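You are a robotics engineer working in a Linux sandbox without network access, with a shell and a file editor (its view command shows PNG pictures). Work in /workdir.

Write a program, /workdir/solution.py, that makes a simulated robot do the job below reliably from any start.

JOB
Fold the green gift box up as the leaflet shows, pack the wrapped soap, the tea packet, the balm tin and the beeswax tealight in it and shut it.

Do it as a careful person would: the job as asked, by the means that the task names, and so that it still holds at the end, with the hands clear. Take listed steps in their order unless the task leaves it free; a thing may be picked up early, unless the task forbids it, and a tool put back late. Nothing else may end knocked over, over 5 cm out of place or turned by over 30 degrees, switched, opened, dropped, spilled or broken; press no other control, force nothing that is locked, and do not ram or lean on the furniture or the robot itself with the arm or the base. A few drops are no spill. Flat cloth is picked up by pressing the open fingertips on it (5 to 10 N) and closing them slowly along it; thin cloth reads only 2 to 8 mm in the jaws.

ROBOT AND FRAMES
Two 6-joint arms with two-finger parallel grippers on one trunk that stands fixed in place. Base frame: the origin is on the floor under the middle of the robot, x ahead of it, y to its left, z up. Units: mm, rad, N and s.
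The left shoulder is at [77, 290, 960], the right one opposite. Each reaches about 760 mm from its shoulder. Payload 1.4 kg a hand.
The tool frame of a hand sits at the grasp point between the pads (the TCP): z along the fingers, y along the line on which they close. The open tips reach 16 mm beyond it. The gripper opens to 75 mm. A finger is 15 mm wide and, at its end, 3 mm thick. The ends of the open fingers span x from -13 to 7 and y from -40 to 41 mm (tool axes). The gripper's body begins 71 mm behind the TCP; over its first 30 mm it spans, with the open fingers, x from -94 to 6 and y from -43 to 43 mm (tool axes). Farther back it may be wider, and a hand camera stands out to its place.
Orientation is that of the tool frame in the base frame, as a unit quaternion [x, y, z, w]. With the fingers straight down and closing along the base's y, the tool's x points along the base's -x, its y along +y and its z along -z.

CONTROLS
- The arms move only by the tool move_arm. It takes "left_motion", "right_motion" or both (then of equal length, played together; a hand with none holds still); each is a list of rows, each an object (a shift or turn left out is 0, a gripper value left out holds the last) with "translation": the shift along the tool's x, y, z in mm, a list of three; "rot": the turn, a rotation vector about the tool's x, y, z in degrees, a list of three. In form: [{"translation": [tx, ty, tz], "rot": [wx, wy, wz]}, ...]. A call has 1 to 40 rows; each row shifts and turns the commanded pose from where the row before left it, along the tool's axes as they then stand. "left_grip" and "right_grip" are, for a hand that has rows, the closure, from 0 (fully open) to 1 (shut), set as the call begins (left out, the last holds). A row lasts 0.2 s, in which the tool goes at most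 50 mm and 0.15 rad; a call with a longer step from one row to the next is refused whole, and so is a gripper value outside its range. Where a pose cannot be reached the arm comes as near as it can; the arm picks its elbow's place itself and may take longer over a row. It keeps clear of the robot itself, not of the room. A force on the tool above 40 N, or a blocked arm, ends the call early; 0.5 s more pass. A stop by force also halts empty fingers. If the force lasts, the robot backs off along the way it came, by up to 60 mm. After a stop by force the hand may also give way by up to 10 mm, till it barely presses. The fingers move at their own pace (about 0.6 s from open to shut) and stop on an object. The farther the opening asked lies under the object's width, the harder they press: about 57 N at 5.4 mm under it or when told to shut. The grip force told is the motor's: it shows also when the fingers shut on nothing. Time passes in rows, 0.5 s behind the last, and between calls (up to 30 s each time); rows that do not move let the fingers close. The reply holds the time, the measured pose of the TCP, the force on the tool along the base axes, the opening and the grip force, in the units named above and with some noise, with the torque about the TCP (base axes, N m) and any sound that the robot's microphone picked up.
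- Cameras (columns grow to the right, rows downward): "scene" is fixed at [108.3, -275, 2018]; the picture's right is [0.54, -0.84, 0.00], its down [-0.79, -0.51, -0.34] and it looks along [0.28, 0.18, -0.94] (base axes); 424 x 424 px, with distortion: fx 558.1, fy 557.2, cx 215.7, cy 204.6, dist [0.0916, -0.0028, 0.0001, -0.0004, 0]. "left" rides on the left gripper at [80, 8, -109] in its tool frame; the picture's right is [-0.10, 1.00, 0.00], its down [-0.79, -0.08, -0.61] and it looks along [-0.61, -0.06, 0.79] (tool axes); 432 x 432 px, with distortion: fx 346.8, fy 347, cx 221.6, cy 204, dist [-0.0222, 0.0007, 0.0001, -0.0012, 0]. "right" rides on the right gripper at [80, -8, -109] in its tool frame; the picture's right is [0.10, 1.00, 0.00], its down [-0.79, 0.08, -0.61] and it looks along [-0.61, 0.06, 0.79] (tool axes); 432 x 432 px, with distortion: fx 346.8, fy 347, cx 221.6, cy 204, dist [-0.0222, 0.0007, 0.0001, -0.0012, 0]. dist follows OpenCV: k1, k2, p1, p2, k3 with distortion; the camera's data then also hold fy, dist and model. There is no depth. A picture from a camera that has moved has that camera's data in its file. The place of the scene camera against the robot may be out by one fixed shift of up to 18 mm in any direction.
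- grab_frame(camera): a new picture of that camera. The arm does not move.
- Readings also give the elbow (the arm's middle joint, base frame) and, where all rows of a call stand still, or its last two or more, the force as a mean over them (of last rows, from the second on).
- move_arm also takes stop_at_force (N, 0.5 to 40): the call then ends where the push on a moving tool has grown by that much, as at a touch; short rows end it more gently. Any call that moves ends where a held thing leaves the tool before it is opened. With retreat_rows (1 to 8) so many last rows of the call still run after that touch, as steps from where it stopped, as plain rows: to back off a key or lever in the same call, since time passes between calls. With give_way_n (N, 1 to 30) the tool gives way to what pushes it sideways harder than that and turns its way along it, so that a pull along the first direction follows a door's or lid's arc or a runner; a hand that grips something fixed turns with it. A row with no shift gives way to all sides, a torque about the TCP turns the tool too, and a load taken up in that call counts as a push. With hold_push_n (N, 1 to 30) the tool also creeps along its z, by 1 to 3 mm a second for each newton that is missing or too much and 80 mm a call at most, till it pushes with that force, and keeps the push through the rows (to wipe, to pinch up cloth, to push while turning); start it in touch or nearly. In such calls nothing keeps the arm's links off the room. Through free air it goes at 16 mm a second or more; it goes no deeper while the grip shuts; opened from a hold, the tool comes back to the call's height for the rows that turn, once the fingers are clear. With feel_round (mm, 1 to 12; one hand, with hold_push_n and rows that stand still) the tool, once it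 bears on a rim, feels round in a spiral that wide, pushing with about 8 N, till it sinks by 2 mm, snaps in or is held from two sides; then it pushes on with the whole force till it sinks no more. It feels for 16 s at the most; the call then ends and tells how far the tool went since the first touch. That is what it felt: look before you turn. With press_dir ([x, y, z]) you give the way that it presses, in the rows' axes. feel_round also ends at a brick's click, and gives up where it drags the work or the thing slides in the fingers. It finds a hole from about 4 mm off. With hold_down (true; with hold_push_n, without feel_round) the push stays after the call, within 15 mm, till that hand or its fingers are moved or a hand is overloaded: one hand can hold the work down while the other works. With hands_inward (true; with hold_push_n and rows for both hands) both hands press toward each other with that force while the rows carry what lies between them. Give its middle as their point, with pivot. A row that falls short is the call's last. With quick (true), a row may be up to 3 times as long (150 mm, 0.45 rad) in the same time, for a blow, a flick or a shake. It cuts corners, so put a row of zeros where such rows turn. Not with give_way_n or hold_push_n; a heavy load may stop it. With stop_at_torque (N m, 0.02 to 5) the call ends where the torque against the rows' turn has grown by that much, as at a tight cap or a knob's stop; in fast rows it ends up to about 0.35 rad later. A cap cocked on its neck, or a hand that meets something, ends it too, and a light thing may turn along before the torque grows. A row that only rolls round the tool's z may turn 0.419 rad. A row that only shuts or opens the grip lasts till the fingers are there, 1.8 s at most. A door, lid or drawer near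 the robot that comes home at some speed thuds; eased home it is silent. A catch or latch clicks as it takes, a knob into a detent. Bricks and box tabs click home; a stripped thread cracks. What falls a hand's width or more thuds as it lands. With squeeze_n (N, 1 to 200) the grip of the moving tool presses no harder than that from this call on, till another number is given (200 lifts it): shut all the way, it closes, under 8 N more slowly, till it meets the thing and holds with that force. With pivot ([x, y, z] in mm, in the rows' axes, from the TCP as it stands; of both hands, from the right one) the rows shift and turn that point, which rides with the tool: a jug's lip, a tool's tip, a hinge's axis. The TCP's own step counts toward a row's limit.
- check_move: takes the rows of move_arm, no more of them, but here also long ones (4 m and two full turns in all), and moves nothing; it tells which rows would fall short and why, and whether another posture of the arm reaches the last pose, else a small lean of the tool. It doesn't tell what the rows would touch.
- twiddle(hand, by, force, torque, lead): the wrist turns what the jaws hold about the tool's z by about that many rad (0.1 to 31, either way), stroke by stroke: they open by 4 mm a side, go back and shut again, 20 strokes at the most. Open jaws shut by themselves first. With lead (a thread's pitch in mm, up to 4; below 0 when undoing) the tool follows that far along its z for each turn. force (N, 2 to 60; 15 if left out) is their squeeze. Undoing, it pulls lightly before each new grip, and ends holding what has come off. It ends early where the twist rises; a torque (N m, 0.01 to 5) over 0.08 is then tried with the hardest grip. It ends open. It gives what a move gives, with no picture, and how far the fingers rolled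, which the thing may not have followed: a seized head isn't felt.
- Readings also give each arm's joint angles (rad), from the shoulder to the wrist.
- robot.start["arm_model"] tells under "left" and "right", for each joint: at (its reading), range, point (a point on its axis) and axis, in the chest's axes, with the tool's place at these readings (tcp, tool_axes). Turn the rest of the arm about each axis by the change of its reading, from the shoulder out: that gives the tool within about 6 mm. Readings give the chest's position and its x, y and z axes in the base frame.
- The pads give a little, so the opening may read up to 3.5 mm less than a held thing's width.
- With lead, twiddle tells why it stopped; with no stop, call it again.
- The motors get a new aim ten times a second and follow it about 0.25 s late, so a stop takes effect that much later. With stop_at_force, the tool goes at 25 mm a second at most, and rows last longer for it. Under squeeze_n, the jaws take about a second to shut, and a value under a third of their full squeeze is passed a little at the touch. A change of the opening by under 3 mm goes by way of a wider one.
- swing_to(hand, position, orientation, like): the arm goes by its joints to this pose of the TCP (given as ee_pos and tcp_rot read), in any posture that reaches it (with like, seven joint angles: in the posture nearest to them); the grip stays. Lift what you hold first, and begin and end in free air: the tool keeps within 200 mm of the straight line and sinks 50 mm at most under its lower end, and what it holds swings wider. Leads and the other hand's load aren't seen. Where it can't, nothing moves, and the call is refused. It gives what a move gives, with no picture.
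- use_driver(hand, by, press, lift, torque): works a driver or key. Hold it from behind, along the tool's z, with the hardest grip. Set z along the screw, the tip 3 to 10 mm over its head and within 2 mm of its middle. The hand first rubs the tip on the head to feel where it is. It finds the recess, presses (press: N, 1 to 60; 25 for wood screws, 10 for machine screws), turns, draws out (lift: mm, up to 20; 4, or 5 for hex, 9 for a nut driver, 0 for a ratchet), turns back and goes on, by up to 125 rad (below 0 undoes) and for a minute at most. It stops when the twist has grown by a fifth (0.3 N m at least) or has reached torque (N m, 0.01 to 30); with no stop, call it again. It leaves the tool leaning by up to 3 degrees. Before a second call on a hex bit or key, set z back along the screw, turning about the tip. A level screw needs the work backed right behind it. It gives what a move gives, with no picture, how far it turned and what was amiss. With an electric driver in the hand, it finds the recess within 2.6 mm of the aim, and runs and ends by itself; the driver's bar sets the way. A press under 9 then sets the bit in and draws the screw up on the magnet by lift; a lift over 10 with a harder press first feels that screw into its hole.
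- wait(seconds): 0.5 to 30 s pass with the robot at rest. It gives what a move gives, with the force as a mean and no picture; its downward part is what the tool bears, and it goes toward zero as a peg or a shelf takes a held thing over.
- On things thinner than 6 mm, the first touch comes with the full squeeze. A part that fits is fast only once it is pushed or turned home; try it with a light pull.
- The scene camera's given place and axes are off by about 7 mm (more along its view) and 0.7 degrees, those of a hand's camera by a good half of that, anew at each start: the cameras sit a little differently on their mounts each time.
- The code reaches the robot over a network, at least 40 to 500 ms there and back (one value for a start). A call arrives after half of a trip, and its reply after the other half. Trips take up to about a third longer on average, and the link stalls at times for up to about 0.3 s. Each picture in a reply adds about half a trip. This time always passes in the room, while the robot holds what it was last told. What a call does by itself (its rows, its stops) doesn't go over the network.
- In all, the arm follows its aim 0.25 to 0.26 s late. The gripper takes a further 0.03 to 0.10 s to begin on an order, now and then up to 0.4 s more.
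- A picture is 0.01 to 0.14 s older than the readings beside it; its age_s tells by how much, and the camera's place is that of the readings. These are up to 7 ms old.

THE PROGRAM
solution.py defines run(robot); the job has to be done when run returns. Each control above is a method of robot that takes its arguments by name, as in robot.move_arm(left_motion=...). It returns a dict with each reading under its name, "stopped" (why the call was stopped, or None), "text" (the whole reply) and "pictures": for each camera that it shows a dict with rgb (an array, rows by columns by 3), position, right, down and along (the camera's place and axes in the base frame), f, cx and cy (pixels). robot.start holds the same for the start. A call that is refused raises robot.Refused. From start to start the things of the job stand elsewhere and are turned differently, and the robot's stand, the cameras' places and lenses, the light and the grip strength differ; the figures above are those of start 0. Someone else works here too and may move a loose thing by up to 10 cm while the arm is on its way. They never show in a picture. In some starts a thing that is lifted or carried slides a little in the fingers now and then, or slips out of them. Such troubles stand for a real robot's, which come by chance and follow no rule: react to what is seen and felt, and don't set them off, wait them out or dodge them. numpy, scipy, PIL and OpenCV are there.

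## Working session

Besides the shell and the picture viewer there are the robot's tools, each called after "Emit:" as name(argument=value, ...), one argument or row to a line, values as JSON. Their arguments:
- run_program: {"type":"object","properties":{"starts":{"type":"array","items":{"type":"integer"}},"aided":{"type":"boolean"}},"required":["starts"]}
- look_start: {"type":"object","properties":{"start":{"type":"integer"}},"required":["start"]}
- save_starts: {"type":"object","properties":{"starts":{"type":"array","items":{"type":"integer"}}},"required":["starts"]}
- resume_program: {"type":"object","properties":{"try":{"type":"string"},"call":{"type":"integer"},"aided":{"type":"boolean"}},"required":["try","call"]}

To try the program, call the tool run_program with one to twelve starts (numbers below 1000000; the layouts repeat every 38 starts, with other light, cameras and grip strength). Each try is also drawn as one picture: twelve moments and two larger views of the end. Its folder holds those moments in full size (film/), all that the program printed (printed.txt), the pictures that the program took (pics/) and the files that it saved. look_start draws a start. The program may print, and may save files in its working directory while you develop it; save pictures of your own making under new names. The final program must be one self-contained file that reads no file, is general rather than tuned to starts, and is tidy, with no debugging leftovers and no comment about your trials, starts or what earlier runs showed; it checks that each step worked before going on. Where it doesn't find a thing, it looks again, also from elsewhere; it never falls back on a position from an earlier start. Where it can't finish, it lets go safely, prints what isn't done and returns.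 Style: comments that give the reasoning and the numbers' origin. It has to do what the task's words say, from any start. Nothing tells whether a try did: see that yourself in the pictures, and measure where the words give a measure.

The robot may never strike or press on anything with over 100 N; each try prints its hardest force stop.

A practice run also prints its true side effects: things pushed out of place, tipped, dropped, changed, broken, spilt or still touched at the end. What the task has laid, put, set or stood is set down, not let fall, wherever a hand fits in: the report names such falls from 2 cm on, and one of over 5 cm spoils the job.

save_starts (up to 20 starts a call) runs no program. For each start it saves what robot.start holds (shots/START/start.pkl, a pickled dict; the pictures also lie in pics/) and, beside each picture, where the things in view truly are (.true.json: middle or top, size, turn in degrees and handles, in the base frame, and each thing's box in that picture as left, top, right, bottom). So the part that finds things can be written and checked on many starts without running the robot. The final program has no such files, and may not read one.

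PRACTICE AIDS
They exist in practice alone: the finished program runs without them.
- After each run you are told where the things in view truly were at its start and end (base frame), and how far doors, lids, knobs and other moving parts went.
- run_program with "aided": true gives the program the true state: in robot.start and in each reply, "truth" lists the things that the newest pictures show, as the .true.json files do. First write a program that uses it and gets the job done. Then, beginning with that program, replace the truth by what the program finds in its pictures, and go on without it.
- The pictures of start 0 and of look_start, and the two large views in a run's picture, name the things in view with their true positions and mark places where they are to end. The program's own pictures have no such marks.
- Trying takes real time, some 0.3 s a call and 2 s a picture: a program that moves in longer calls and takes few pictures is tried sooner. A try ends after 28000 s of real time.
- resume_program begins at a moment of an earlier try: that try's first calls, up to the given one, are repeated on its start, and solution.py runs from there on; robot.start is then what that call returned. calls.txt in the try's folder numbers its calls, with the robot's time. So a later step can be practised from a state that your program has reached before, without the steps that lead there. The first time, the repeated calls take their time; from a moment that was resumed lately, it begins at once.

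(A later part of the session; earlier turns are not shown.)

```bash
cd /workdir; cat src/k_carry.py src/l_job.py
```

```text
# ---------------------------------------------------------------- carrying the gifts

GRIP = np.array([-2, 0, 9.0])  # the pads' point that holds a gift
GRIP_LEANS = np.array([10, 0, -11, -22, -32, -40, -45, -49])  # at -22 the flared fingers stand straightest
GRIP_AXES = np.array([straddle(EX, 1, lean, 0) for lean in GRIP_LEANS])

# Places on the box's floor, in the order of packing. They leave room for the
# fingers in between, and for the wings and the flap along the walls.
BERTHS = {'tea packet': (-31, 32), 'soap': (-31, -21), 'balm tin': (38, 30), 'tealight': (38, -24)}
FLOOR_LOW, FLOOR_HIGH = np.array([-72, -48]), np.array([72, 60])

Carry = namedtuple('Carry', 'score hand across pick_axes place_axes goal')


def grip_height(axes):
    """How high up a gift is held, so that the fingertips' lowest corner stays 3.5 mm off the table."""
    return 3.5 - 7 * axes[..., 2, 2] + np.maximum(-8 * axes[..., 2, 0], 2 * axes[..., 2, 0])


def grips(rig, hand, gift, across, spare, walls):
    """For each lean, the best margin with which a hand holds a gift where it lies, and the tool's axes for that.

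    The jaws close across the gift or along it, and open by spare (mm) beyond it.
    """
    arm = rig.arms[hand]
    turns = range(0, 360, 20) if gift.round else (90 * across, 90 * across + 180)
    axes = np.array([spin(gift.yaw + yaw) @ GRIP_AXES for yaw in turns])
    p = gift.p + EZ * grip_height(axes)[..., None] - axes @ GRIP
    _, slack, points, _ = arm.solve(p, axes)
    # The hand also has to rise from there; and a nearly straight arm follows small corrections badly.
    slack = np.min([slack] + [arm.solve(p + shift, axes)[1] for shift in (EZ * 70, unit(gift.p - arm.origin) * 14)], 0)
    balls = arm.balls(p, axes, points, min(2 * gift.half[across] + spare, JAWS))
    gaps = np.min([walls.query(balls[..., :3] + EZ * lift, distance_upper_bound=55)[0] for lift in (0, 40, 80, 120)], 0)
    body = np.nonzero(~ENDS)[0]
    gaps[..., body] = np.minimum(gaps[..., body], balls[..., body, 2] - TABLE - 3)
    # The balls overstate the thin fingertips by about 4 mm.
    others = [other for other in rig.gifts.values() if other.name != gift.name]
    idle = rig.arms[OTHER[hand]]
    idle = idle.balls_at(idle.target(ASIDE[idle.hand])[:6], 0)
    apart = Step.gaps(balls.reshape(-1, *idle.shape), idle).reshape(slack.shape) - 40
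    margins = np.min([(slack - 0.08) * 120, apart, (gaps - balls[..., 3]).min(-1), rig.clearance(balls, others) + 4], 0)
    best = (worth(margins) + np.minimum(slack, 0.6)).argmax(0)
    return margins[best, range(len(best))], axes[best, range(len(best))]


def plan_carries(rig, gift, goals):
    """The best way to carry a gift to each of some goals. It stays level, so the hand keeps its lean."""
    cloud = rig.box.cloud()
    walls = cKDTree(np.vstack([cloud[cloud[:, 2] > TABLE + 8], ZERO]))
    carries = [Carry(NO_PLAN.score, None, 0, None, None, goal) for goal in goals]
    for hand, across in product(HANDS, range(2 - gift.round)):
        picks, pick_axes = grips(rig, hand, gift, across, 24, walls)
        costs = 0.08 * np.abs(GRIP_LEANS + 11) + 4 * rig.tried[gift.name, hand, across]
        for k, goal in enumerate(goals):
            if (worth(picks) - costs).max() > carries[k].score:
                places, place_axes = grips(rig, hand, goal, across, 8, walls)
                scores = worth(np.minimum(picks, places)) + 0.1 * worth(np.maximum(picks, places)) - costs
                lean = scores.argmax()
                if scores[lean] > carries[k].score:
                    carries[k] = Carry(scores[lean], hand, across, pick_axes[lean], place_axes[lean], goal)
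    return carries


def gap_to_gifts(rig, gift):
    outline = gift.corners()[:24]
    return min([other.side_distance(outline).min() for other in rig.gifts.values() if other.name != gift.name], default=99)


def berth(box, name, shift=(0, 0)):
    return Gift(name, box.at(*np.add(BERTHS[name], shift), CARD), box.yaw)


def plan_packing(rig, gift):
    """The best carry to the gift's berth, or a little beside it if the others have not landed on theirs."""
    carries = []
    shifts = list(product((0, -5, 5), repeat=2))
    goals = [berth(rig.box, gift.name, shift) for shift in shifts]
    for shift, carry in zip(shifts, plan_carries(rig, gift, goals)):
        outline = rig.box.local(carry.goal.corners())[:, :2]
        margin = min(gap_to_gifts(rig, carry.goal) - 4, (outline - FLOOR_LOW).min(), (FLOOR_HIGH - outline).min())
        carries.append(carry._replace(score=carry.score + min(margin, 3) - 0.1 * np.hypot(*shift)))
    return max(carries, key=lambda carry: carry.score)


def park(rig, name, keep_off, to_pack=False):
    """Set a gift down on free table, well off some points. False if there is no such place.

    With to_pack, the place is to be easy to pack from. The job then hangs on this move, so the safety margins may be used up.
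    """
    floor = NO_PLAN.score if to_pack else WORST
    nearest = cKDTree(np.vstack([keep_off, ground_of([rig.box])])[:, :2])

    def value(spot):
        gaps = nearest.query(spot.p[:2])[0], rig.room.distance(spot.p[None])[0], gap_to_gifts(rig, spot)
        radius = np.linalg.norm(spot.half - spot.corner) + spot.corner
        if min(np.subtract(gaps, (radius + 30, radius + 15, 18))) < 0:
            return -np.inf
        x, y, _ = rig.box.local(spot.p)
        in_lane = abs(x) < 80 and 0 < y < 480 and rig.box.angles['back'] < 33  # a hand must get under the lid from there
        return np.minimum(gaps, (110 if to_pack else 170, 120, 45)) @ (0.1, 0.1, 0.3) - 0.015 * np.linalg.norm(spot.p - gift.p) - 6 * in_lane

    for _ in range(3):
        gift, options = rig.gifts[name], []
        spots = table_grid((rig.room.near + 45, rig.room.right + 45), (640, 520), 35).reshape(-1, 3)
        values = {spot: value(spot) for spot in (Gift(name, p) for p in spots)}
        for spot in sorted(values, key=values.get, reverse=True)[:150]:
            if values[spot] == -np.inf or len(options) > (30 if gift.round else 120):
                break
            goals = [Gift(name, spot.p, yaw) for yaw in range(0, 1 if gift.round else 180, 30)]
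            options += [(min(carry.score, 8) + values[spot], carry) for carry in plan_carries(rig, gift, goals) if carry.score > floor]
        options.sort(key=lambda option: -option[0])
        if to_pack:
            options = [(value + 2 * min(plan_packing(rig, carry.goal).score, 0), carry) for value, carry in options[:40]]
        if not options:
            return False
        if carry_gift(rig, max(options, key=lambda option: option[0])[1]):
            return True
    raise Trouble('the %s could not be moved aside' % name)


def carry_gift(rig, carry):
    """Take a gift to its goal and see it there. False if it was not where it had been."""
    goal, name = carry.goal, carry.goal.name
    hand, gift, width = Hand(rig, carry.hand), rig.gifts[name], 2 * goal.half[carry.across]
    dbg('carry', name, '%.0f' % carry.score, carry.hand, carry.across, gift.p[:2], '->', goal.p[:2], round(goal.yaw))  #DBG

    def taking(lift):
        return Pose(gift.p + EZ * (grip_height(axes) + lift), axes, GRIP)

    axes = carry.pick_axes
    rig.travel({**ASIDE, carry.hand: taking(48)}, {carry.hand: min(width + 24, JAWS)})
    just_seen = rig.tried.pop(('still there', name), False)
    seen = confirm_gift(rig, carry.hand, gift) or just_seen and gift
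    if not seen:
        # A wall of the box may hide it from this hand; then the look from above has to do.
        seek_gift(rig, name, gift.p)
        rig.tried['still there', name] = np.linalg.norm(rig.gifts[name].p - gift.p) < 8
        return False
    gift, axes = seen, spin((seen.yaw - gift.yaw) * (not gift.round)) @ axes
    hand.glide(taking(25))
    for tolerance in (1.5, 1.5, 2, 3, 5, 7):  # an outstretched arm overshoots, so less is asked of it each time
        hand.settle(taking(22), tolerance, 1)
    if np.linalg.norm(hand.where(GRIP) - taking(22).place) > 8:
        rig.tried[name, carry.hand, carry.across] += 1
        raise Trouble('the hand does not come to rest over the ' + name)
    hand.glide(taking(0), 6)
    hand.settle(taking(0), 2, 2)
    if abs(hand.pinch(taking(0), 20) - width + 1) > 5:
        dbg_gift(rig, name, 'missed %.1f' % hand.arm.opening, hand.where(GRIP))  #DBG
        rig.tried[name, carry.hand, carry.across] += 1
        rig.let_go()
        seek_gift(rig, name, gift.p)
        return False
    dbg_gift(rig, name, 'gripped %.1f' % hand.arm.opening, hand.where(GRIP))  #DBG
    # The jaws have centred the gift between them; the other two ways it stays as it lay.
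    pose = hand.arm.pose()
    foot = (gift.p - pose.p) @ pose.axes * [1, 0, 1]
    hand.arm.load = (rig.gifts.pop(name).corners() - gift.p) @ pose.axes + foot
    place_axes = carry.place_axes @ axes.T @ pose.axes

    def setting(lift):
        return Pose(goal.p + EZ * lift, place_axes, foot)

    try:
        hand.play([taking(lift) for lift in (4, 12, 24, 38)])
        rig.travel({carry.hand: setting(72 if goal.p[2] > TABLE else 35)})
        if goal.p[2] > TABLE:
            hand.settle(setting(68), 2.5)
        hand.glide(setting(26), 10)
        hand.settle(setting(24))
        hand.glide(setting(0), 5)
        hand.settle(setting(-1.5), 2, 2)
    except Trouble as trouble:
        print('Carrying the %s: %s' % (name, trouble))
        last = hand.where(foot)
        put_down(rig, hand, foot)
        seek_gift(rig, name, last * [1, 1, 0] + EZ * TABLE)
        return False
    dbg_gift(rig, name, 'down %.1f' % hand.arm.opening, hand.where(foot))  #DBG
    hand.play([setting(-1)] * 4, min(width + 8, JAWS), squeeze_n=200)
    hand.arm.load = np.zeros((0, 3))
    hand.untrim()
    hand.play([setting(lift) for lift in (3, 9, 18, 30, 42)])
    rig.gifts[name] = goal
    seen = confirm_gift(rig, carry.hand, goal)
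    hand.play([setting(lift) for lift in (58, 75)])
    if not seen:
        seek_gift(rig, name, goal.p)
    dbg_gift(rig, name, 'left', rig.gifts[name].p)  #DBG
    return True


def put_down(rig, hand, foot):
    """After a mishap: lower what the hand may still hold till it rests, and let go."""
    if hand.arm.opening > 25:
        start = hand.arm.pose()
        try:
            hand.glide(start.moved(EZ * (TABLE - hand.where(foot)[2])), 6)
        except Trouble:
            pass  # it has come to rest on something
    hand.arm.load = np.zeros((0, 3))
    rig.let_go()

# ---------------------------------------------------------------- the job

MOST_TRIES = 6


def next_fold(box, tried):
    """The leaflet's next step that the box still needs before it is packed, or None."""
    def tries(name):
        return tried['Overfold', name] + tried['FoldEar', name]

    def short(name, wanted, enough):
        return box.bend(name) < (wanted if tries(name) < 2 else enough)

    def farther(name, angle):
        return angle + 4 * min(tries(name), 2)

    def stand(name, angle):
        """A flat panel is first levered open, so that a fingertip can get under it."""
        if box.bend(name) < 9 and tried['Lever', name] < 3 + tries(name):
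            return Lever(box, name)
        return Overfold(box, name, farther(name, angle))

    if box.angles['front'] < 25:
        for mark in '+-':
            # A side that leans out jams the inner wall with its ear, and cannot be bent farther once the ears are in.
            if max(box.angles['front ear' + mark], box.angles['back ear' + mark]) < 35 and short('side' + mark, 83, 79):
                return stand('side' + mark, 155)
        for ear in ('front ear+', 'front ear-'):
            if short(ear, 80, 72):
                return FoldEar(box, ear, farther(ear, 160))
    for ear in ('back ear+', 'back ear-'):
        if box.angles['back'] < 25 and short(ear, 85, 76):
            return FoldEar(box, ear, farther(ear, 165))
    if not is_locked(box):
        if box.angles['front'] < 25 and short('top', 70, 55):
            return Overfold(box, 'top', farther('top', 155))
        return Overfold(box, 'front', farther('front', 90)) if box.angles['front'] < 35 else RollIn(box)
    if box.angles['back'] < 25:
        for wing in ('wing+', 'wing-'):
            if short(wing, 84, 78):
                return stand(wing, 158)
        if short('flap', 52, 44):
            return stand('flap', 114)
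    return StandBack(box) if box.angles['back'] < 33 else None


def steps_from(step):
    """A step and those that should follow it."""
    steps, box, tried = [step], step.box, Counter()
    while steps[-1].name != 'lid' and len(steps) < 24:
        box = box.bent(steps[-1].result)
        tried[steps[-1].label] = 2
        steps.append(next_fold(box, tried) or Shut(box))
    return steps


def make_room(rig, step):
    """Plan a step; while it does not fit, move the box, or the gifts that are in its way."""
    shifts, stuck = 0, False
    for rounds_left in range(5, -1, -1):
        plan = step.plan(rig, [rig.box], rig.loose_gifts())
        dbg('plan', *step.label, '%.0f' % plan.score, plan[1:4])  #DBG
        if plan.score > GOOD or not rounds_left:
            break
        free = step.plan(rig, [rig.box], [])
        gifts = gifts_under(rig, free)
        floor = WORST if stuck else GOOD if free.score > GOOD else max(free.score + 3, WORST)
        # One shift of the box is less work than moving two gifts.
        crowded = stuck or len(gifts) > 1 and not shifts
        place = shifts < 3 and (free.score <= GOOD or crowded) and best_place(rig, steps_from(step), floor)
        if place:
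            shift_box(rig, place)
            shifts, stuck = shifts + 1, False
        elif gifts and not stuck:
            low = free.balls[free.balls[..., 2] - free.balls[..., 3] < TABLE + 40][:, :3]
            stuck = not all(park(rig, gift.name, low) for gift in gifts)
        else:
            break
    if plan.score < WORST:
        raise Trouble('there is no room for the hands at the ' + step.name)
    return plan


def work(rig, step):
    """Do a step, and see what came of it."""
    if rig.tried[step.label] >= MOST_TRIES:
        raise GiveUp('the %s does not stay folded' % step.name)
    plan = make_room(rig, step)
    rig.tried.update([step.label, (step.label, plan.hand, plan.way)])
    rig.expected = step.result
    step.perform(rig, plan)
    check_box(rig)


def pack(rig, name):
    carry = plan_packing(rig, rig.gifts[name])
    dbg('pack', name, '%.0f' % carry.score)  #DBG
    rig.tried[name] += 1
    if rig.tried[name] > MOST_TRIES:
        raise GiveUp('the %s does not get into the box' % name)
    if carry.score > GOOD or carry.score > WORST and rig.tried[name] > 2:
        carry_gift(rig, carry)
    elif not park(rig, name, np.zeros((0, 3)), to_pack=True):
        raise Trouble('there is no way to move the ' + name)


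def advance(rig):
    """Do the next thing that the job needs. False when there is none."""
    dbg_save(rig)  #DBG
    if is_shut(rig.box):
        presses = rig.tried['PressLid', 'lid']
        if presses and lid_slope(rig.box) < 2 + presses:  # the fit reads a level lid within about 2 degrees
            return False
        work(rig, PressLid(rig.box))
        return True
    fold = next_fold(rig.box, rig.tried)
    waiting = [name for name in BERTHS if not rig.is_packed(rig.gifts[name])]
    if fold:
        work(rig, fold)
    elif waiting and not rig.tried['packing place']:
        rig.tried['packing place'] += 1
        shift_box(rig, packing_place(rig))
    elif waiting:
        pack(rig, waiting[0])
    else:
        work(rig, Shut(rig.box))
    return True


def recover(rig):
    """Get the hands clear, and find out how things now stand."""
    rig.let_go()
    check_box(rig)
    for name in GIFT_SHAPES:
        if name not in rig.gifts:
            seek_gift(rig, name)


def do_job(rig):
    mishaps, shaken = 0, False
    while True:
        try:
            if shaken:
                recover(rig)
            shaken = False
            if not advance(rig):
                return
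        except Trouble as trouble:
            print('Trouble:', trouble)
            mishaps, shaken = mishaps + 1, True
            if mishaps > 12:
                raise GiveUp(trouble) from None


def run(robot):
    rig = Rig(robot)
    try:
        get_bearings(rig)
        do_job(rig)
        print('The box is folded, packed and shut.')
    except (Trouble, GiveUp) as reason:
        print('Not done:', reason)
        rig.let_go()
    try:
        rig.travel(HOME)
    except Trouble as trouble:
        print('The hands stay where they are:', trouble)
```

```bash
cd /workdir; cat src/g_look.py src/d_see.py
```

```text
# ---------------------------------------------------------------- looking

def viewpoint(rig, hand, points, opening, distances, dislike, other):
    """The pose from which a hand's camera shows most of some points, with the other arm's balls at `other`.

    dislike gives a cost from the distance, the line of sight and the tool's axes.
    """
    arm, camera = rig.arms[hand], rig.cameras[hand]
    seat, seat_axes = camera.seat()
    sights = [(0, 0)] + list(product(range(0, 360, 30), (15, 30, 45, 55)))
    table = np.array([(distance, toward, 180 - tilt, roll) for distance in distances
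                      for toward, tilt in sights for roll in range(0, 360, 20)], float)
    aimed = Rotation.from_euler('ZYZ', table[:, 1:], degrees=True).as_matrix()
    # The fingers fill the picture's lower middle, so the camera aims a little above them.
    axes = aimed @ turn(EX * (-9 if opening else -14) * DEG)
    eye, tool = points.mean(0) - aimed[..., 2] * table[:, :1], axes @ seat_axes.T
    p = eye - tool @ seat
    _, slack, joints, _ = arm.solve(p, tool)
    keep = slack > 0.1
    table, aimed, axes, eye, tool, p, slack, joints = (a[keep] for a in (table, aimed, axes, eye, tool, p, slack, joints))
    balls = arm.balls(p, tool, joints, opening)
    margin = np.minimum(rig.clearance(balls, rig.gifts.values(), rig.box and cKDTree(rig.box.cloud())) - 20, (slack - 0.1) * 120)
    pixels = camera.pixels((points - eye[:, None]) @ axes)
    seen = camera.within(pixels)
    columns, rows = (pixels * seen[..., None]).astype(int).transpose(2, 0, 1)
    seen &= camera.hand_mask(opening)[rows, columns] == 0
    value = 40 * seen.mean(1) + np.minimum(margin, 10) - dislike(table[:, 0], aimed[..., 2], tool)
    best = (-np.inf, None)
    for k in np.argsort(-value):
        if value[k] <= best[0]:
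            break
        if margin[k] > 0 and ball_gap(balls[k], other) > 45:
            rays, offsets = unit(points - eye[k]), other[:, :3] - eye[k]
            aside = (offsets ** 2).sum(1) - np.maximum(rays @ offsets.T, 0) ** 2
            hidden = seen[k] & (aside < (other[:, 3] + 20) ** 2).any(1)
            best = max(best, (value[k] - 40 * hidden.mean(), k))
    if best[1] is None:
        return None, None
    return Pose(p[best[1]], tool[best[1]], ZERO), balls[best[1]]


def tilt_of(sight):
    return np.arccos(np.clip(-sight[..., 2], -1, 1)) / DEG


def look(rig, points, distances, tilt, stereo=True):
    """Take a picture with each hand of its points, from about that tilt, both at once. The fingers are shut."""
    goals, sights = {}, []
    balls = {hand: rig.arms[hand].balls_at(rig.arms[hand].target(HOME[hand])[:6], 0) for hand in HANDS}
    for hand in points:
        def dislike(distance, sight, tool):
            # Each hand keeps to its own side, and two lines of sight tell most when 50 degrees apart.
            cost = 0.04 * (distance - distances[0]) + 0.25 * np.abs(tilt_of(sight) - tilt) + 12 * np.maximum(SIDE[hand] * sight[:, 1] + 0.2, 0)
            return cost + sum(0.25 * np.maximum(50 - np.arccos(np.clip(sight @ before, -1, 1)) / DEG, 0) for before in sights)

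        pose, there = viewpoint(rig, hand, points[hand], 0, distances, dislike, balls[OTHER[hand]])
        if pose:
            goals[hand], balls[hand] = pose, there
            sights += [unit(points[hand].mean(0) - pose.p - pose.axes @ rig.cameras[hand].seat()[0])] * stereo
    with suppress(CutShort):  # a picture from nearby does as well
        rig.travel({**HOME, **goals}, dict.fromkeys(goals, 0))
    return [rig.snap(hand) for hand in goals]


def patch(x, y, half):
    """Points over a square of the table."""
    return table_grid((x - half, y - half), (x + half + 1, y + half + 1), half / 3).reshape(-1, 3)


def survey(rig, shift):
    """Pictures of all the table that the arms can reach, in overlapping squares."""
    views = []
    for left, right in (((400, 380), (380, -380)), ((480, 500), (480, -250)), ((600, 330), (580, -330)),
                        ((580, 130), (380, -130)), ((380, 130), (580, -130))):
        squares = {'left': patch(*left, 140) + shift, 'right': patch(*right, 140) + shift}
        views += look(rig, squares, (450, 520), 10, stereo=False)
    return views


def calibration_views(rig, hand):
    """Six pictures of the blank with the fingers open, from postures as unlike as may be."""
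    rig.travel({OTHER[hand]: HOME[OTHER[hand]]})
    outline, views = rig.box.corners(), []
    for y, nearest in ((60, 420), (-40, 320), (170, 320), (60, 330), (0, 280), (130, 280)):
        def dislike(distance, sight, tool):
            alike = [np.arccos(np.clip(((tool * view.tool).sum((1, 2)) - 1) / 2, -1, 1)) / DEG for view in views]
            return 0.08 * (distance - nearest) + 0.4 * np.maximum(tilt_of(sight) - 35, 0) - 0.4 * np.min(alike + [0 * distance + 50], 0)

        points = outline[np.abs(rig.box.local(outline)[:, 1] - y) < 190]
        pose, _ = viewpoint(rig, hand, points, JAWS, nearest + np.array([0, 70, 150, 250]), dislike,
                            rig.arms[OTHER[hand]].balls_now())
        if pose:
            with suppress(CutShort):
                rig.travel({hand: pose}, {hand: JAWS})
            views.append(rig.snap(hand))
    return views


def calibrate(rig, views, close):
    """Fit the arms' errors and the blank's place together. Gives the share of its edges that lie where they should.

    From far off the fit can lock on to wrong edges, so each arm is also begun from errors drawn at random.
    """
    spread, draws = np.r_[30, 30, 5, [1] * len(CREASES)], np.random.default_rng(0)

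    def fit(box, errors, reaches, tips=()):
        for hand, arm in rig.arms.items():
            arm.errors = errors[hand]
        for view in views:
            view.slack = np.zeros(6)
        (box, _, share), = fit_boxes([(box, spread, views)], reaches, True, tips)
        return share, box, {hand: arm.errors for hand, arm in rig.arms.items()}

    best = 0, rig.box, dict.fromkeys(HANDS, np.zeros(18))
    for k, hand in enumerate(HANDS * 6):
        errors = {**best[2], hand: 0.7 * bool(k) * ERROR_SPREAD * draws.normal(size=18)}
        best = max(best, fit(rig.box, errors, (40, 40, 30, 30, 20, 15, 10, 6, 4, 3, 3)), key=lambda result: result[0])
    _, box, errors = fit(*best[1:], (6, 4, 3))
    for view in views:
        view.mask()
    share, rig.box, _ = fit(box, errors, (6, 4, 3, 3), [tip for own in close if own for tip in fingertips(own)])
    return share


def get_bearings(rig):
    """Find the blank, calibrate the arms on it, and map the table and the gifts."""
    for shift in (ZERO, np.array([-50, 60, 0]), np.array([50, -60, 0])):
        wide = survey(rig, shift)
        rig.box, area = search_box(wide, Box([450, -100], 0), 400, range(0, 360, 10), 30)
        dbg('coarse', rig.box.p, rig.box.yaw, int(area))  #DBG
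        if area < 40000:  # under half of the blank
            continue
        rig.room.assume(rig.box.p[0] + 140)
        close = [calibration_views(rig, hand) for hand in HANDS[::-1]]
        views = sum(close, wide)
        share = calibrate(rig, views, close)
        dbg('calibrated %.2f' % share, len(views))  #DBG
        if share > 0.62:  # a sound fit has 0.7 to 0.9 of its edges in place
            break
        for arm in rig.arms.values():
            arm.errors = np.zeros(18)
    else:
        raise Trouble('the flat box was not found')
    rig.box = Box(rig.box.p, rig.box.yaw)
    rig.room.find_edges(views)
    note_gifts(rig, GIFT_SHAPES, views)
    rig.room.find_things(views, wide, rig.box, rig.gifts.values())
    missing = [name for name in GIFT_SHAPES if name not in rig.gifts]
    for name in missing:
        seek_gift(rig, name)
    if missing:
        rig.room.find_things(views, wide, rig.box, rig.gifts.values())


def note_gifts(rig, names, views, middle=None, reach=0):
    """Search views for gifts, about a place or all over the table, and note where they lie. False if none shows."""
    low, high = (rig.room.near, rig.room.right), (780, 560)
    if middle is not None:
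        low, high = np.maximum(middle[:2] - reach, low), middle[:2] + reach
    gifts = find_gifts(names, views, low, high, rig.gifts.values(), 0 if middle is None else middle[2] - TABLE)
    dbg_found(names, gifts, len(views))  #DBG
    rig.gifts.update({gift.name: gift for gift in gifts})
    return bool(gifts)


def confirm_gift(rig, hand, gift):
    """Look at a gift from the hand that is over it, and note where it lies."""
    seen = trace_gift(rig.snap(hand), gift, rig.box)
    dbg_traced(gift, seen)  #DBG
    if seen:
        rig.gifts[gift.name] = seen
    return seen


def seek_gift(rig, name, last=None):
    """Look for a gift about where it last was, and then all over the table, from elsewhere each time."""
    rig.gifts.pop(name, None)
    if last is not None:
        for half in (90, 150):
            views = look(rig, dict.fromkeys(HANDS, patch(*last[:2], half)), (330, 400, 470), 10)
            if note_gifts(rig, [name], views, last, half + 30):
                return
    for _ in range(3):
        rig.tried['survey'] += 1
        if note_gifts(rig, [name], survey(rig, spin(137 * rig.tried['survey']) @ EX * 65)):
            return
    raise Trouble('the %s was not found' % name)


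def check_box(rig):
    """Look at the box and fit it anew. The creases in rig.expected have been worked, and should have those angles."""
    expected, views = rig.expected, []
    before = {name: rig.box.angles[name] for name in expected}
    moved = [kin for name in expected for kin in family(name)]
    # A step may have worked, or not at all, or halfway.
    outcomes = [rig.box.bent({name: angle + (before[name] - angle) * f for name, angle in expected.items()})
                for f in (0, 0.5, 1)[:3 if expected else 1]]
    guess = outcomes[0]
    for nearest, tilt in ((330, 35), (440, 20), (380, 45)):
        points = np.vstack([guess.corners()] + [guess.corners([name]) for name in moved] * 3)
        views = views[-2:] + look(rig, dict.fromkeys(HANDS, points), (nearest, nearest + 70, nearest + 150), tilt)
        if not views:
            continue
        box, spread, share = measure_box(views, guess, before)
        for outcome in outcomes:
            if share < 0.65:  # it may have slid, or someone may have moved it by up to 10 cm
                found = search_box(views, outcome, 150, guess.yaw + np.arange(-48, 49, 6), 0)[0]
                box, spread, share = max((box, spread, share), measure_box(views, found, before), key=lambda fit: fit[2])
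        dbg_box(rig, box, spread, share)  #DBG
        if share > 0.45:
            guess = box
            if share > 0.6 and all(spread[3 + CREASES.index(name)] < 3 for name in expected if name not in ['top'] + hidden_creases(box)):
                break
    if share <= 0.45:
        raise Trouble('the box does not look as it should')
    rig.box, rig.expected = box, {}


def confirm_box(rig, hand):
    """Just before touching the box, see that it is still there, and take this arm's own word for where."""
    spread = np.r_[3, 3, 1, [2] * len(CREASES)]
    view = rig.snap(hand)
    (box, left, share), = fit_boxes([(rig.box, spread, [view])], (14, 8, 5, 4))
    dbg('  confirm %.2f' % share, rig.box.local(box.p), '%.1f' % (box.yaw - rig.box.yaw), len(view.edges(box, 4)[0]))  #DBG
    if share < 0.3 and len(view.edges(box, 4)[0]) > 25:
        raise Trouble('the box has been moved')
    rig.box = Box(box.p, box.yaw, rig.box.angles)
# ---------------------------------------------------------------- seeing the box

def camera_pose(picture):
    axes = np.column_stack([picture['right'], picture['down'], picture['along']])
    return np.array(picture['position'], float), Rotation.from_matrix(axes).as_matrix()


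def sample(image, pixels, border=cv2.BORDER_REPLICATE):
    return cv2.remap(image, pixels.astype(np.float32), None, cv2.INTER_LINEAR, borderMode=border)


def twist(point, axis):
    """A turn about an axis through a point, as the speed of the origin and the spin."""
    return np.r_[cross(point, axis), axis]


def slides_and_turns(point, axes):
    return [np.r_[axis, ZERO] for axis in axes.T] + [twist(point, axis) for axis in axes.T]


class Camera:
    """A hand camera: its lens, and its seat on the hand."""

    def __init__(self, arm, picture):
        self.arm = arm
        self.focus = np.array([picture['f'], picture.get('fy', picture['f'])])
        self.centre = np.array([picture['cx'], picture['cy']])
        self.size = np.array(picture['rgb'].shape[1::-1])
        position, axes = camera_pose(picture)
        self.given = arm.read_axes.T @ (position - arm.read_p), arm.read_axes.T @ axes

    def seat(self, slack=0):
        """The camera's true place and axes in the tool frame."""
        errors = self.arm.errors[12:] + slack
        return self.given[0] + errors[:3], turn(errors[3:]) @ self.given[1]

    def pixels(self, local):
        return local[..., :2] / np.maximum(local[..., 2:], 1) * self.focus + self.centre

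    def within(self, pixels):
        return ((pixels > 2) & (pixels < self.size - 3)).all(-1)

    def hand_mask(self, opening):
        """Pixels that the camera's own hand may cover."""
        place, axes = self.seat()
        mask = np.zeros(self.size[::-1], np.uint8)
        solids = [list(product((-80, 8), (-55, 55), (-58, -75)))]
        # A finger's corners as x, thickness and z; it is straight on the camera's side.
        for k, part in product((1, -1), ([(6, 3, 16), (-4, 3, 16), (6, 7, -14), (-30, 7, -14)],
                                         [(6, 7, -14), (-30, 7, -14), (8, 26, -60), (-70, 26, -60)])):
            solids.append([(x, k * (opening / 2 + y), z) for x, thick, z in part for y in (0, thick)])
        for solid in solids:
            cv2.fillConvexPoly(mask, cv2.convexHull(self.pixels((solid - place) @ axes).astype(np.int32)), 1)
        rim = 13 if self.arm.errors.any() else 41  # wide until the camera's seat is known
        return cv2.dilate(mask, cv2.getStructuringElement(cv2.MORPH_ELLIPSE, (rim, rim)))


class View:
    """A picture, freed of distortion, with the arm's state when it was taken."""

    def __init__(self, camera, picture, in_the_way):
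        self.camera, self.arm, self.in_the_way = camera, camera.arm, in_the_way
        self.opening, self.play = self.arm.opening, self.arm.lean_on_play()
        lens = np.vstack([np.c_[np.diag(camera.focus), camera.centre], EZ])
        rgb = cv2.undistort(np.ascontiguousarray(picture['rgb']), lens, np.array(picture.get('dist', [0.0] * 5)))
        self.rgb = rgb.astype(np.float32)
        position, axes = camera_pose(picture)
        tool = axes @ camera.given[1].T
        self.q = inverse(self.arm.hand, position - tool @ camera.given[0], tool)[0]
        self.slack = np.zeros(6)  # what the calibration leaves unexplained in this one picture
        # Green over red is about +0.3 on the card, 0 on the robot and -0.2 on wood, in sun or shade.
        red, green = self.rgb[..., 0], self.rgb[..., 1]
        self.excess = green - red
        self.greenness = cv2.GaussianBlur(self.excess / (green + red + 20), (0, 0), 0.6)
        self.place()
        self.mask()

    def place(self):
        """Set the camera's pose from the calibration as it now stands."""
        self.tool_p, self.tool, self.joints, self.joint_axes = self.arm.true(self.q, self.play)
        place, axes = self.camera.seat(self.slack)
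        self.p, self.axes = self.tool_p + self.tool @ place, self.tool @ axes

    def mask(self, gifts=()):
        """Mark what the robot hides, and where it or a gift may stand in front of the card."""
        self.hidden = self.camera.hand_mask(self.opening)
        for ball in self.in_the_way:
            depth = (ball[:3] - self.p) @ self.axes[:, 2]
            if depth > ball[3] + 20:
                size = (ball[3] * 1.3 + 12) * self.camera.focus[0] / depth
                cv2.circle(self.hidden, self.project(ball[:3]).astype(int).tolist(), int(size), 1, -1)
        covered = self.hidden.copy()
        for gift in gifts:
            corners = gift.corners(5)
            if ((corners - self.p) @ self.axes[:, 2]).min() > 20:
                cv2.fillConvexPoly(covered, cv2.convexHull(self.project(corners).astype(np.int32)), 1)
        self.covered = covered.astype(np.float32)
        self.unknown = self.covered * (self.greenness < 0.14)

    def project(self, points):
        return self.camera.pixels((points - self.p) @ self.axes)

    def rays(self, pixels):
        flat = (pixels - self.camera.centre) / self.camera.focus
        return np.concatenate([flat, np.ones_like(flat[..., :1])], -1) @ self.axes.T

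    def feet(self, points, height=0.0):
        """Where the lines of sight through points meet a level plane."""
        rays = points - self.p
        return self.p + rays * (TABLE + height - self.p[2]) / np.minimum(rays[..., 2:], -1e-3)

    def shows(self, pixels):
        return (sample(self.hidden, pixels) == 0) & self.camera.within(pixels)

    def gains(self, points, normals):
        """How far points move along directions in the picture (px) with a twist."""
        local = (points - self.p) @ self.axes
        gain = normals * self.camera.focus / local[:, 2:]
        gain = np.c_[gain, -(gain * local[:, :2]).sum(1) / local[:, 2]] @ self.axes.T
        return np.c_[gain, np.cross(points, gain)]

    def seen(self, pixels):
        """+1 where the picture is green, -1 where it is not, 0 where it cannot tell."""
        vote = np.clip((self.greenness - 0.12) / 0.08, -1, 1) * (1 - self.unknown)
        return sample(vote, pixels, cv2.BORDER_CONSTANT)

    def error_twists(self):
        """How the camera moves with each of the arm's 18 errors."""
        return np.array([twist(p, a) for p, a in zip(self.joints, self.joint_axes)]
                        + slides_and_turns(self.joints[0], np.eye(3)) + slides_and_turns(self.p, self.tool))

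    def edges(self, box, reach, names=NAMES):
        """Look for the box's green edges within reach (px) of where the model has them.

        Gives, for each edge point that should show: its panel, how far off it
        was found (nan if not at all), and the change of that with a twist.
        """
        points, ways, panel = box.rims(names)
        pixels = self.project(points)
        keep = self.camera.within(pixels) & ((points - self.p) @ self.axes[:, 2] > 60)
        points, ways, panel, pixels = points[keep], ways[keep], panel[keep], pixels[keep]
        normal = unit((self.project(points + ways) - pixels)[:, ::-1] * [1, -1] + 1e-9)
        # An edge shows where the model is green on one side only, by this panel's doing.
        sides = np.vstack([pixels + 0.3 * normal, pixels - 0.3 * normal])
        _, index, green = (a.reshape(2, -1) for a in box.cast(self.p, self.rays(sides)))
        keep = (green[0] != green[1]) & (index == panel).any(0)
        normal = np.where(green[0, :, None], -normal, normal)
        points, panel, pixels, normal = points[keep], panel[keep], pixels[keep], normal[keep]
        if not len(points):
            return panel, np.zeros(0), np.zeros((0, 6))
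        steps = np.arange(-reach - 1.5, reach + 1.6, 0.5)
        line = pixels[:, None] + normal[:, None] * steps[:, None]
        greenness, excess = sample(self.greenness, line), sample(self.excess, line)
        clear = (sample(self.unknown, line) < 0.1) & self.camera.within(line)
        steps = steps[3:-3]
        fall = (greenness[:, :-6] - greenness[:, 6:]) * (greenness[:, :-6] > 0.1) * (greenness[:, 6:] < 0.13)
        fall *= clear[:, :-6] & clear[:, 6:]
        best = (fall * np.exp(-0.5 * (steps / reach) ** 2)).argmax(1)
        found = fall[np.arange(len(best)), best] > 0.1
        # The ratio's edge leans toward the darker side; the plain difference's does not.
        slope = (excess[:, 2:-4] - excess[:, 4:-2]) * (np.abs(steps - steps[best, None]) < 2.1)
        slope = np.maximum(slope - 0.5 * slope.max(1, keepdims=True), 0) + 1e-9
        miss = np.where(found, (slope * steps).sum(1) / slope.sum(1), np.nan)
        keep = found | clear[:, len(steps) // 2 + 6]
        return panel[keep], miss[keep], self.gains(points, normal)[keep]


def fingertips(views):
    """Where the open fingertips are in the pictures of one camera, as pairs of tool point and pixel.

    In the mean of pictures from several sides only the hand stays sharp and dark.
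    """
    view, cell, found = views[0], 0.25, []
    mean = np.mean([other.rgb[..., 1] for other in views], 0)
    for k in (1, -1):
        z, y = np.mgrid[0:28:cell, 28:52:cell]
        plane = np.stack([np.full(z.shape, 5.8), k * y, z], -1)  # the fingers' straight side
        patch = sample(mean, view.project(view.tool_p + plane @ view.tool.T))
        finger, ground = np.percentile(patch[:24], 15), np.median(patch[-24:])
        labels = ndimage.label(patch < 0.4 * finger + 0.6 * ground)[0]
        dark = labels == np.bincount(labels[0], minlength=2)[1:].argmax() + 1
        end = np.nonzero(dark.any(1))[0].max(initial=0)
        if ground > finger + 30 and 30 < end < 100:
            # 3 mm from its end, a finger's outside is 41 mm from the middle.
            outer = np.nonzero(dark[end - 12])[0].max()
            pixel = view.project(view.tool_p + view.tool @ plane[end, outer])
            found.append((view, np.array([5.8, k * 41, 16]), pixel))
    return found


# Spread of an arm's errors from start to start (see Arm.errors), and of one picture's slack.
ERROR_SPREAD = np.array([0.01, 0.015, 0.015, 0.06, 0.04, 0.06, 12, 12, 8] + [0.015] * 3 + [4] * 3 + [0.007] * 3)
SLACK_SPREAD = np.array([0.3] * 3 + [0.0012] * 3)
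CARRIES = np.array([[name in family(crease) for crease in CREASES] for name in NAMES])


def box_state(box):
    return np.r_[box.p[:2], box.yaw, [box.angles[name] for name in CREASES]]


def box_from(state):
    return Box(state[:2], state[2], dict(zip(CREASES, state[3:])))


def fit_boxes(groups, reaches, calibrate=False, tips=(), names=NAMES):
    """Fit boxes to the edges in their views, by reweighted least squares.

    Each group is a box, the spread of its state (as in box_state), and the views
    that show it. With calibrate, the arms' errors are fitted along. Gives each
    box with the spread left and the share of its edges that lie where they should.
    """
    arms = {view.arm.hand: view.arm for _, _, views in groups for view in views}
    size = len(CREASES) + 3
    first = np.concatenate([box_state(box) for box, _, _ in groups] + [np.zeros(18)] * 2)
    spread = np.concatenate([spread for _, spread, _ in groups] + [ERROR_SPREAD] * 2)
    state = first.copy()
    columns = {hand: size * len(groups) + 18 * k + np.arange(18) for k, hand in enumerate(HANDS)}
    if calibrate:
        for hand, arm in arms.items():
            state[columns[hand]] = arm.errors
    for reach in reaches:
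        normal, pull = np.diag(spread ** -2.0), (first - state) / spread ** 2
        slacks, shares = [], []
        for g, (_, _, views) in enumerate(groups):
            own = size * g + np.arange(size)
            box = box_from(state[own])
            twists = np.array([np.r_[EX, ZERO], np.r_[EY, ZERO], twist(box.p, EZ * DEG)]
                              + [twist(point, axis * DEG) for point, _, axis in map(box.crease, CREASES)])
            misses = []
            for view in views:
                view.place()
                panel, miss, gain = view.edges(box, reach, names)
                misses.append(miss)
                found = np.isfinite(miss)
                panel, miss, gain = panel[found], miss[found], gain[found]
                by_error = -gain @ view.error_twists().T
                slopes = np.c_[gain @ twists.T * np.c_[np.ones((len(miss), 3)), CARRIES[panel]], by_error * calibrate]
                # Neighbouring points share their errors, so each counts as a quarter.
                scale = max(0.7, reach / 4)
                weight = (1 / (1 + (miss / scale) ** 2) / scale ** 2 / 4)[:, None]
                # The picture's slack is solved for and taken out of the joint problem.
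                by_slack = by_error[:, 12:]
                loose = np.linalg.inv(by_slack.T @ (by_slack * weight) + np.diag(SLACK_SPREAD ** -2.0))
                coupling = slopes.T @ (by_slack * weight)
                slack_pull = (by_slack * weight).T @ miss - view.slack / SLACK_SPREAD ** 2
                used = np.r_[own, columns[view.arm.hand]]
                normal[np.ix_(used, used)] += slopes.T @ (slopes * weight) - coupling @ loose @ coupling.T
                pull[used] += (slopes * weight).T @ miss - coupling @ loose @ slack_pull
                slacks.append((view, used, loose, coupling, slack_pull))
            misses = np.concatenate(misses)
            shares.append((np.abs(misses) < 1.5).sum() / (len(misses) + 10))
        for view, point, pixel in tips:
            point = view.tool_p + view.tool @ point
            slopes = -view.gains(np.array([point, point]), np.eye(2)) @ view.error_twists()[12:].T
            used = columns[view.arm.hand][12:]
            normal[np.ix_(used, used)] += slopes.T @ slopes  # found to about a pixel
            pull[used] += slopes.T @ (pixel - view.project(point))
        covariance = np.linalg.inv(normal)
        step = covariance @ pull
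        state += step
        if calibrate:
            for hand, arm in arms.items():
                arm.errors = state[columns[hand]]
        for view, used, loose, coupling, slack_pull in slacks:
            view.slack = view.slack + loose @ (slack_pull - coupling.T @ step[used])
            view.place()
    left = np.sqrt(np.diag(covariance))
    fit_boxes.left = left  #DBG
    return [(box_from(state[size * g:size * (g + 1)]), left[size * g:size * (g + 1)], share)
            for g, share in enumerate(shares)]


def table_grid(low, high, cell, height=0.0):
    x, y = np.meshgrid(np.arange(low[0], high[0], cell), np.arange(low[1], high[1], cell), indexing='ij')
    return np.stack([x, y, np.full(x.shape, TABLE + height)], -1)


def paint(image, cells, value):
    """Fill the hull of points that are given as row and column."""
    hull = cv2.convexHull(np.round(np.clip(cells[:, 1::-1], -2000, 2000) * 16).astype(np.int32))
    cv2.fillConvexPoly(image, hull, value, shift=4)


def search_box(views, box, radius, yaws, play):
    """The place within radius of the box, and the heading among yaws, that covers the green best.

    Pictures and the box's shadow from each camera are laid on the table and slid
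    over each other. Each picture may be out by play (mm).
    """
    cell, half = 5.0, 330.0
    grid = table_grid(box.p - radius - half, box.p + radius + half + 1, cell, CARD)
    pictures = [view.seen(view.project(grid)) for view in views]
    spread = np.ones((2 * int(play / cell) + 1,) * 2, np.uint8)
    best = (-np.inf, box)
    for yaw in yaws:
        turned, total = Box(box.p, yaw, box.angles), 0
        for view, picture in zip(views, pictures):
            shadow = np.zeros((int(2 * half / cell) + 1,) * 2, np.float32)
            for name, plate in PLATES.items():
                paint(shadow, (view.feet(turned.on(name, plate.corners + EZ * CARD), CARD) - box.p + half) / cell, 1)
            score = cv2.matchTemplate(picture, shadow, cv2.TM_CCORR)
            total = total + cv2.dilate(score, spread) + 0.2 * score
        at = np.unravel_index(total.argmax(), total.shape)
        if total[at] > best[0]:
            best = total[at], Box(box.p[:2] - radius + np.array(at) * cell, yaw, box.angles)
    return best[1], best[0] * cell ** 2


def scan_crease(views, box, name):
    """Try a crease at all angles, and keep the one at which its panel's edges show best."""
    # The wall's top is too narrow to show, so it is judged by the inner wall, and folds first.
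    shown = 'inner' if name == 'top' else name
    length = np.ptp(PLATES[shown].corners @ [*PANELS[shown][2], 0])
    best = (-np.inf, box)
    for angle in np.arange(-50 if 'ear' in name or name == 'flap' and box.angles['back'] > 25 else -5, 190 if name == 'top' else 130, 200 / length):
        trial = box.bent({'top': min(angle, 90), 'inner': max(angle - 90, 0)} if name == 'top' else {name: angle})
        miss = np.concatenate([view.edges(trial, 3, [shown])[1] for view in views])
        score = np.nansum(1.6 - (miss / 3.5) ** 2) - 0.6 * len(miss) - 0.05 * abs(angle - box.bend(name))
        best = max(best, (score, trial), key=lambda entry: entry[0])
    return best[1]


def measure_box(views, guess, before):
    """Fit the box to views. The creases in `before` (parents first) have been worked from those angles, and may be far off the guess."""
    known = LOCKED if is_locked(guess) else {}
    unsure = [name for name in before if name not in known]
    loose = [kin for name in unsure for kin in family(name)]
    spread = np.r_[8, 8, 3, 3 - 2.5 * np.isin(CREASES, list(known))]
    for view in views:
        view.slack = np.zeros(6)
    placed = fit_boxes([(guess, spread, views)], (18, 12, 7, 4), names=[n for n in NAMES if n not in loose])[0][0]
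    spread[3:] += 7 * np.isin(CREASES, loose)
    # A panel that carries others shows little of itself, so it is also tried as expected, as it was, and halfway.
    trials = [{}] + [{name: angle} for name in unsure[:1] if name != 'top' and len(family(name)) > 1
                     for angle in np.linspace(guess.angles[name], before[name], 1 + 2 * (abs(guess.angles[name] - before[name]) > 8))]
    fits = []
    for given in trials:
        box = placed.bent(given)
        for name in unsure:
            if name not in given and name not in hidden_creases(box):
                box = scan_crease(views, box, name)
        fits.append(fit_boxes([(box, spread, views)], (6, 4, 3, 3))[0])
    box, spread, share = max(fits, key=lambda fit: fit[2])
    return box.bent(known), spread, share
```

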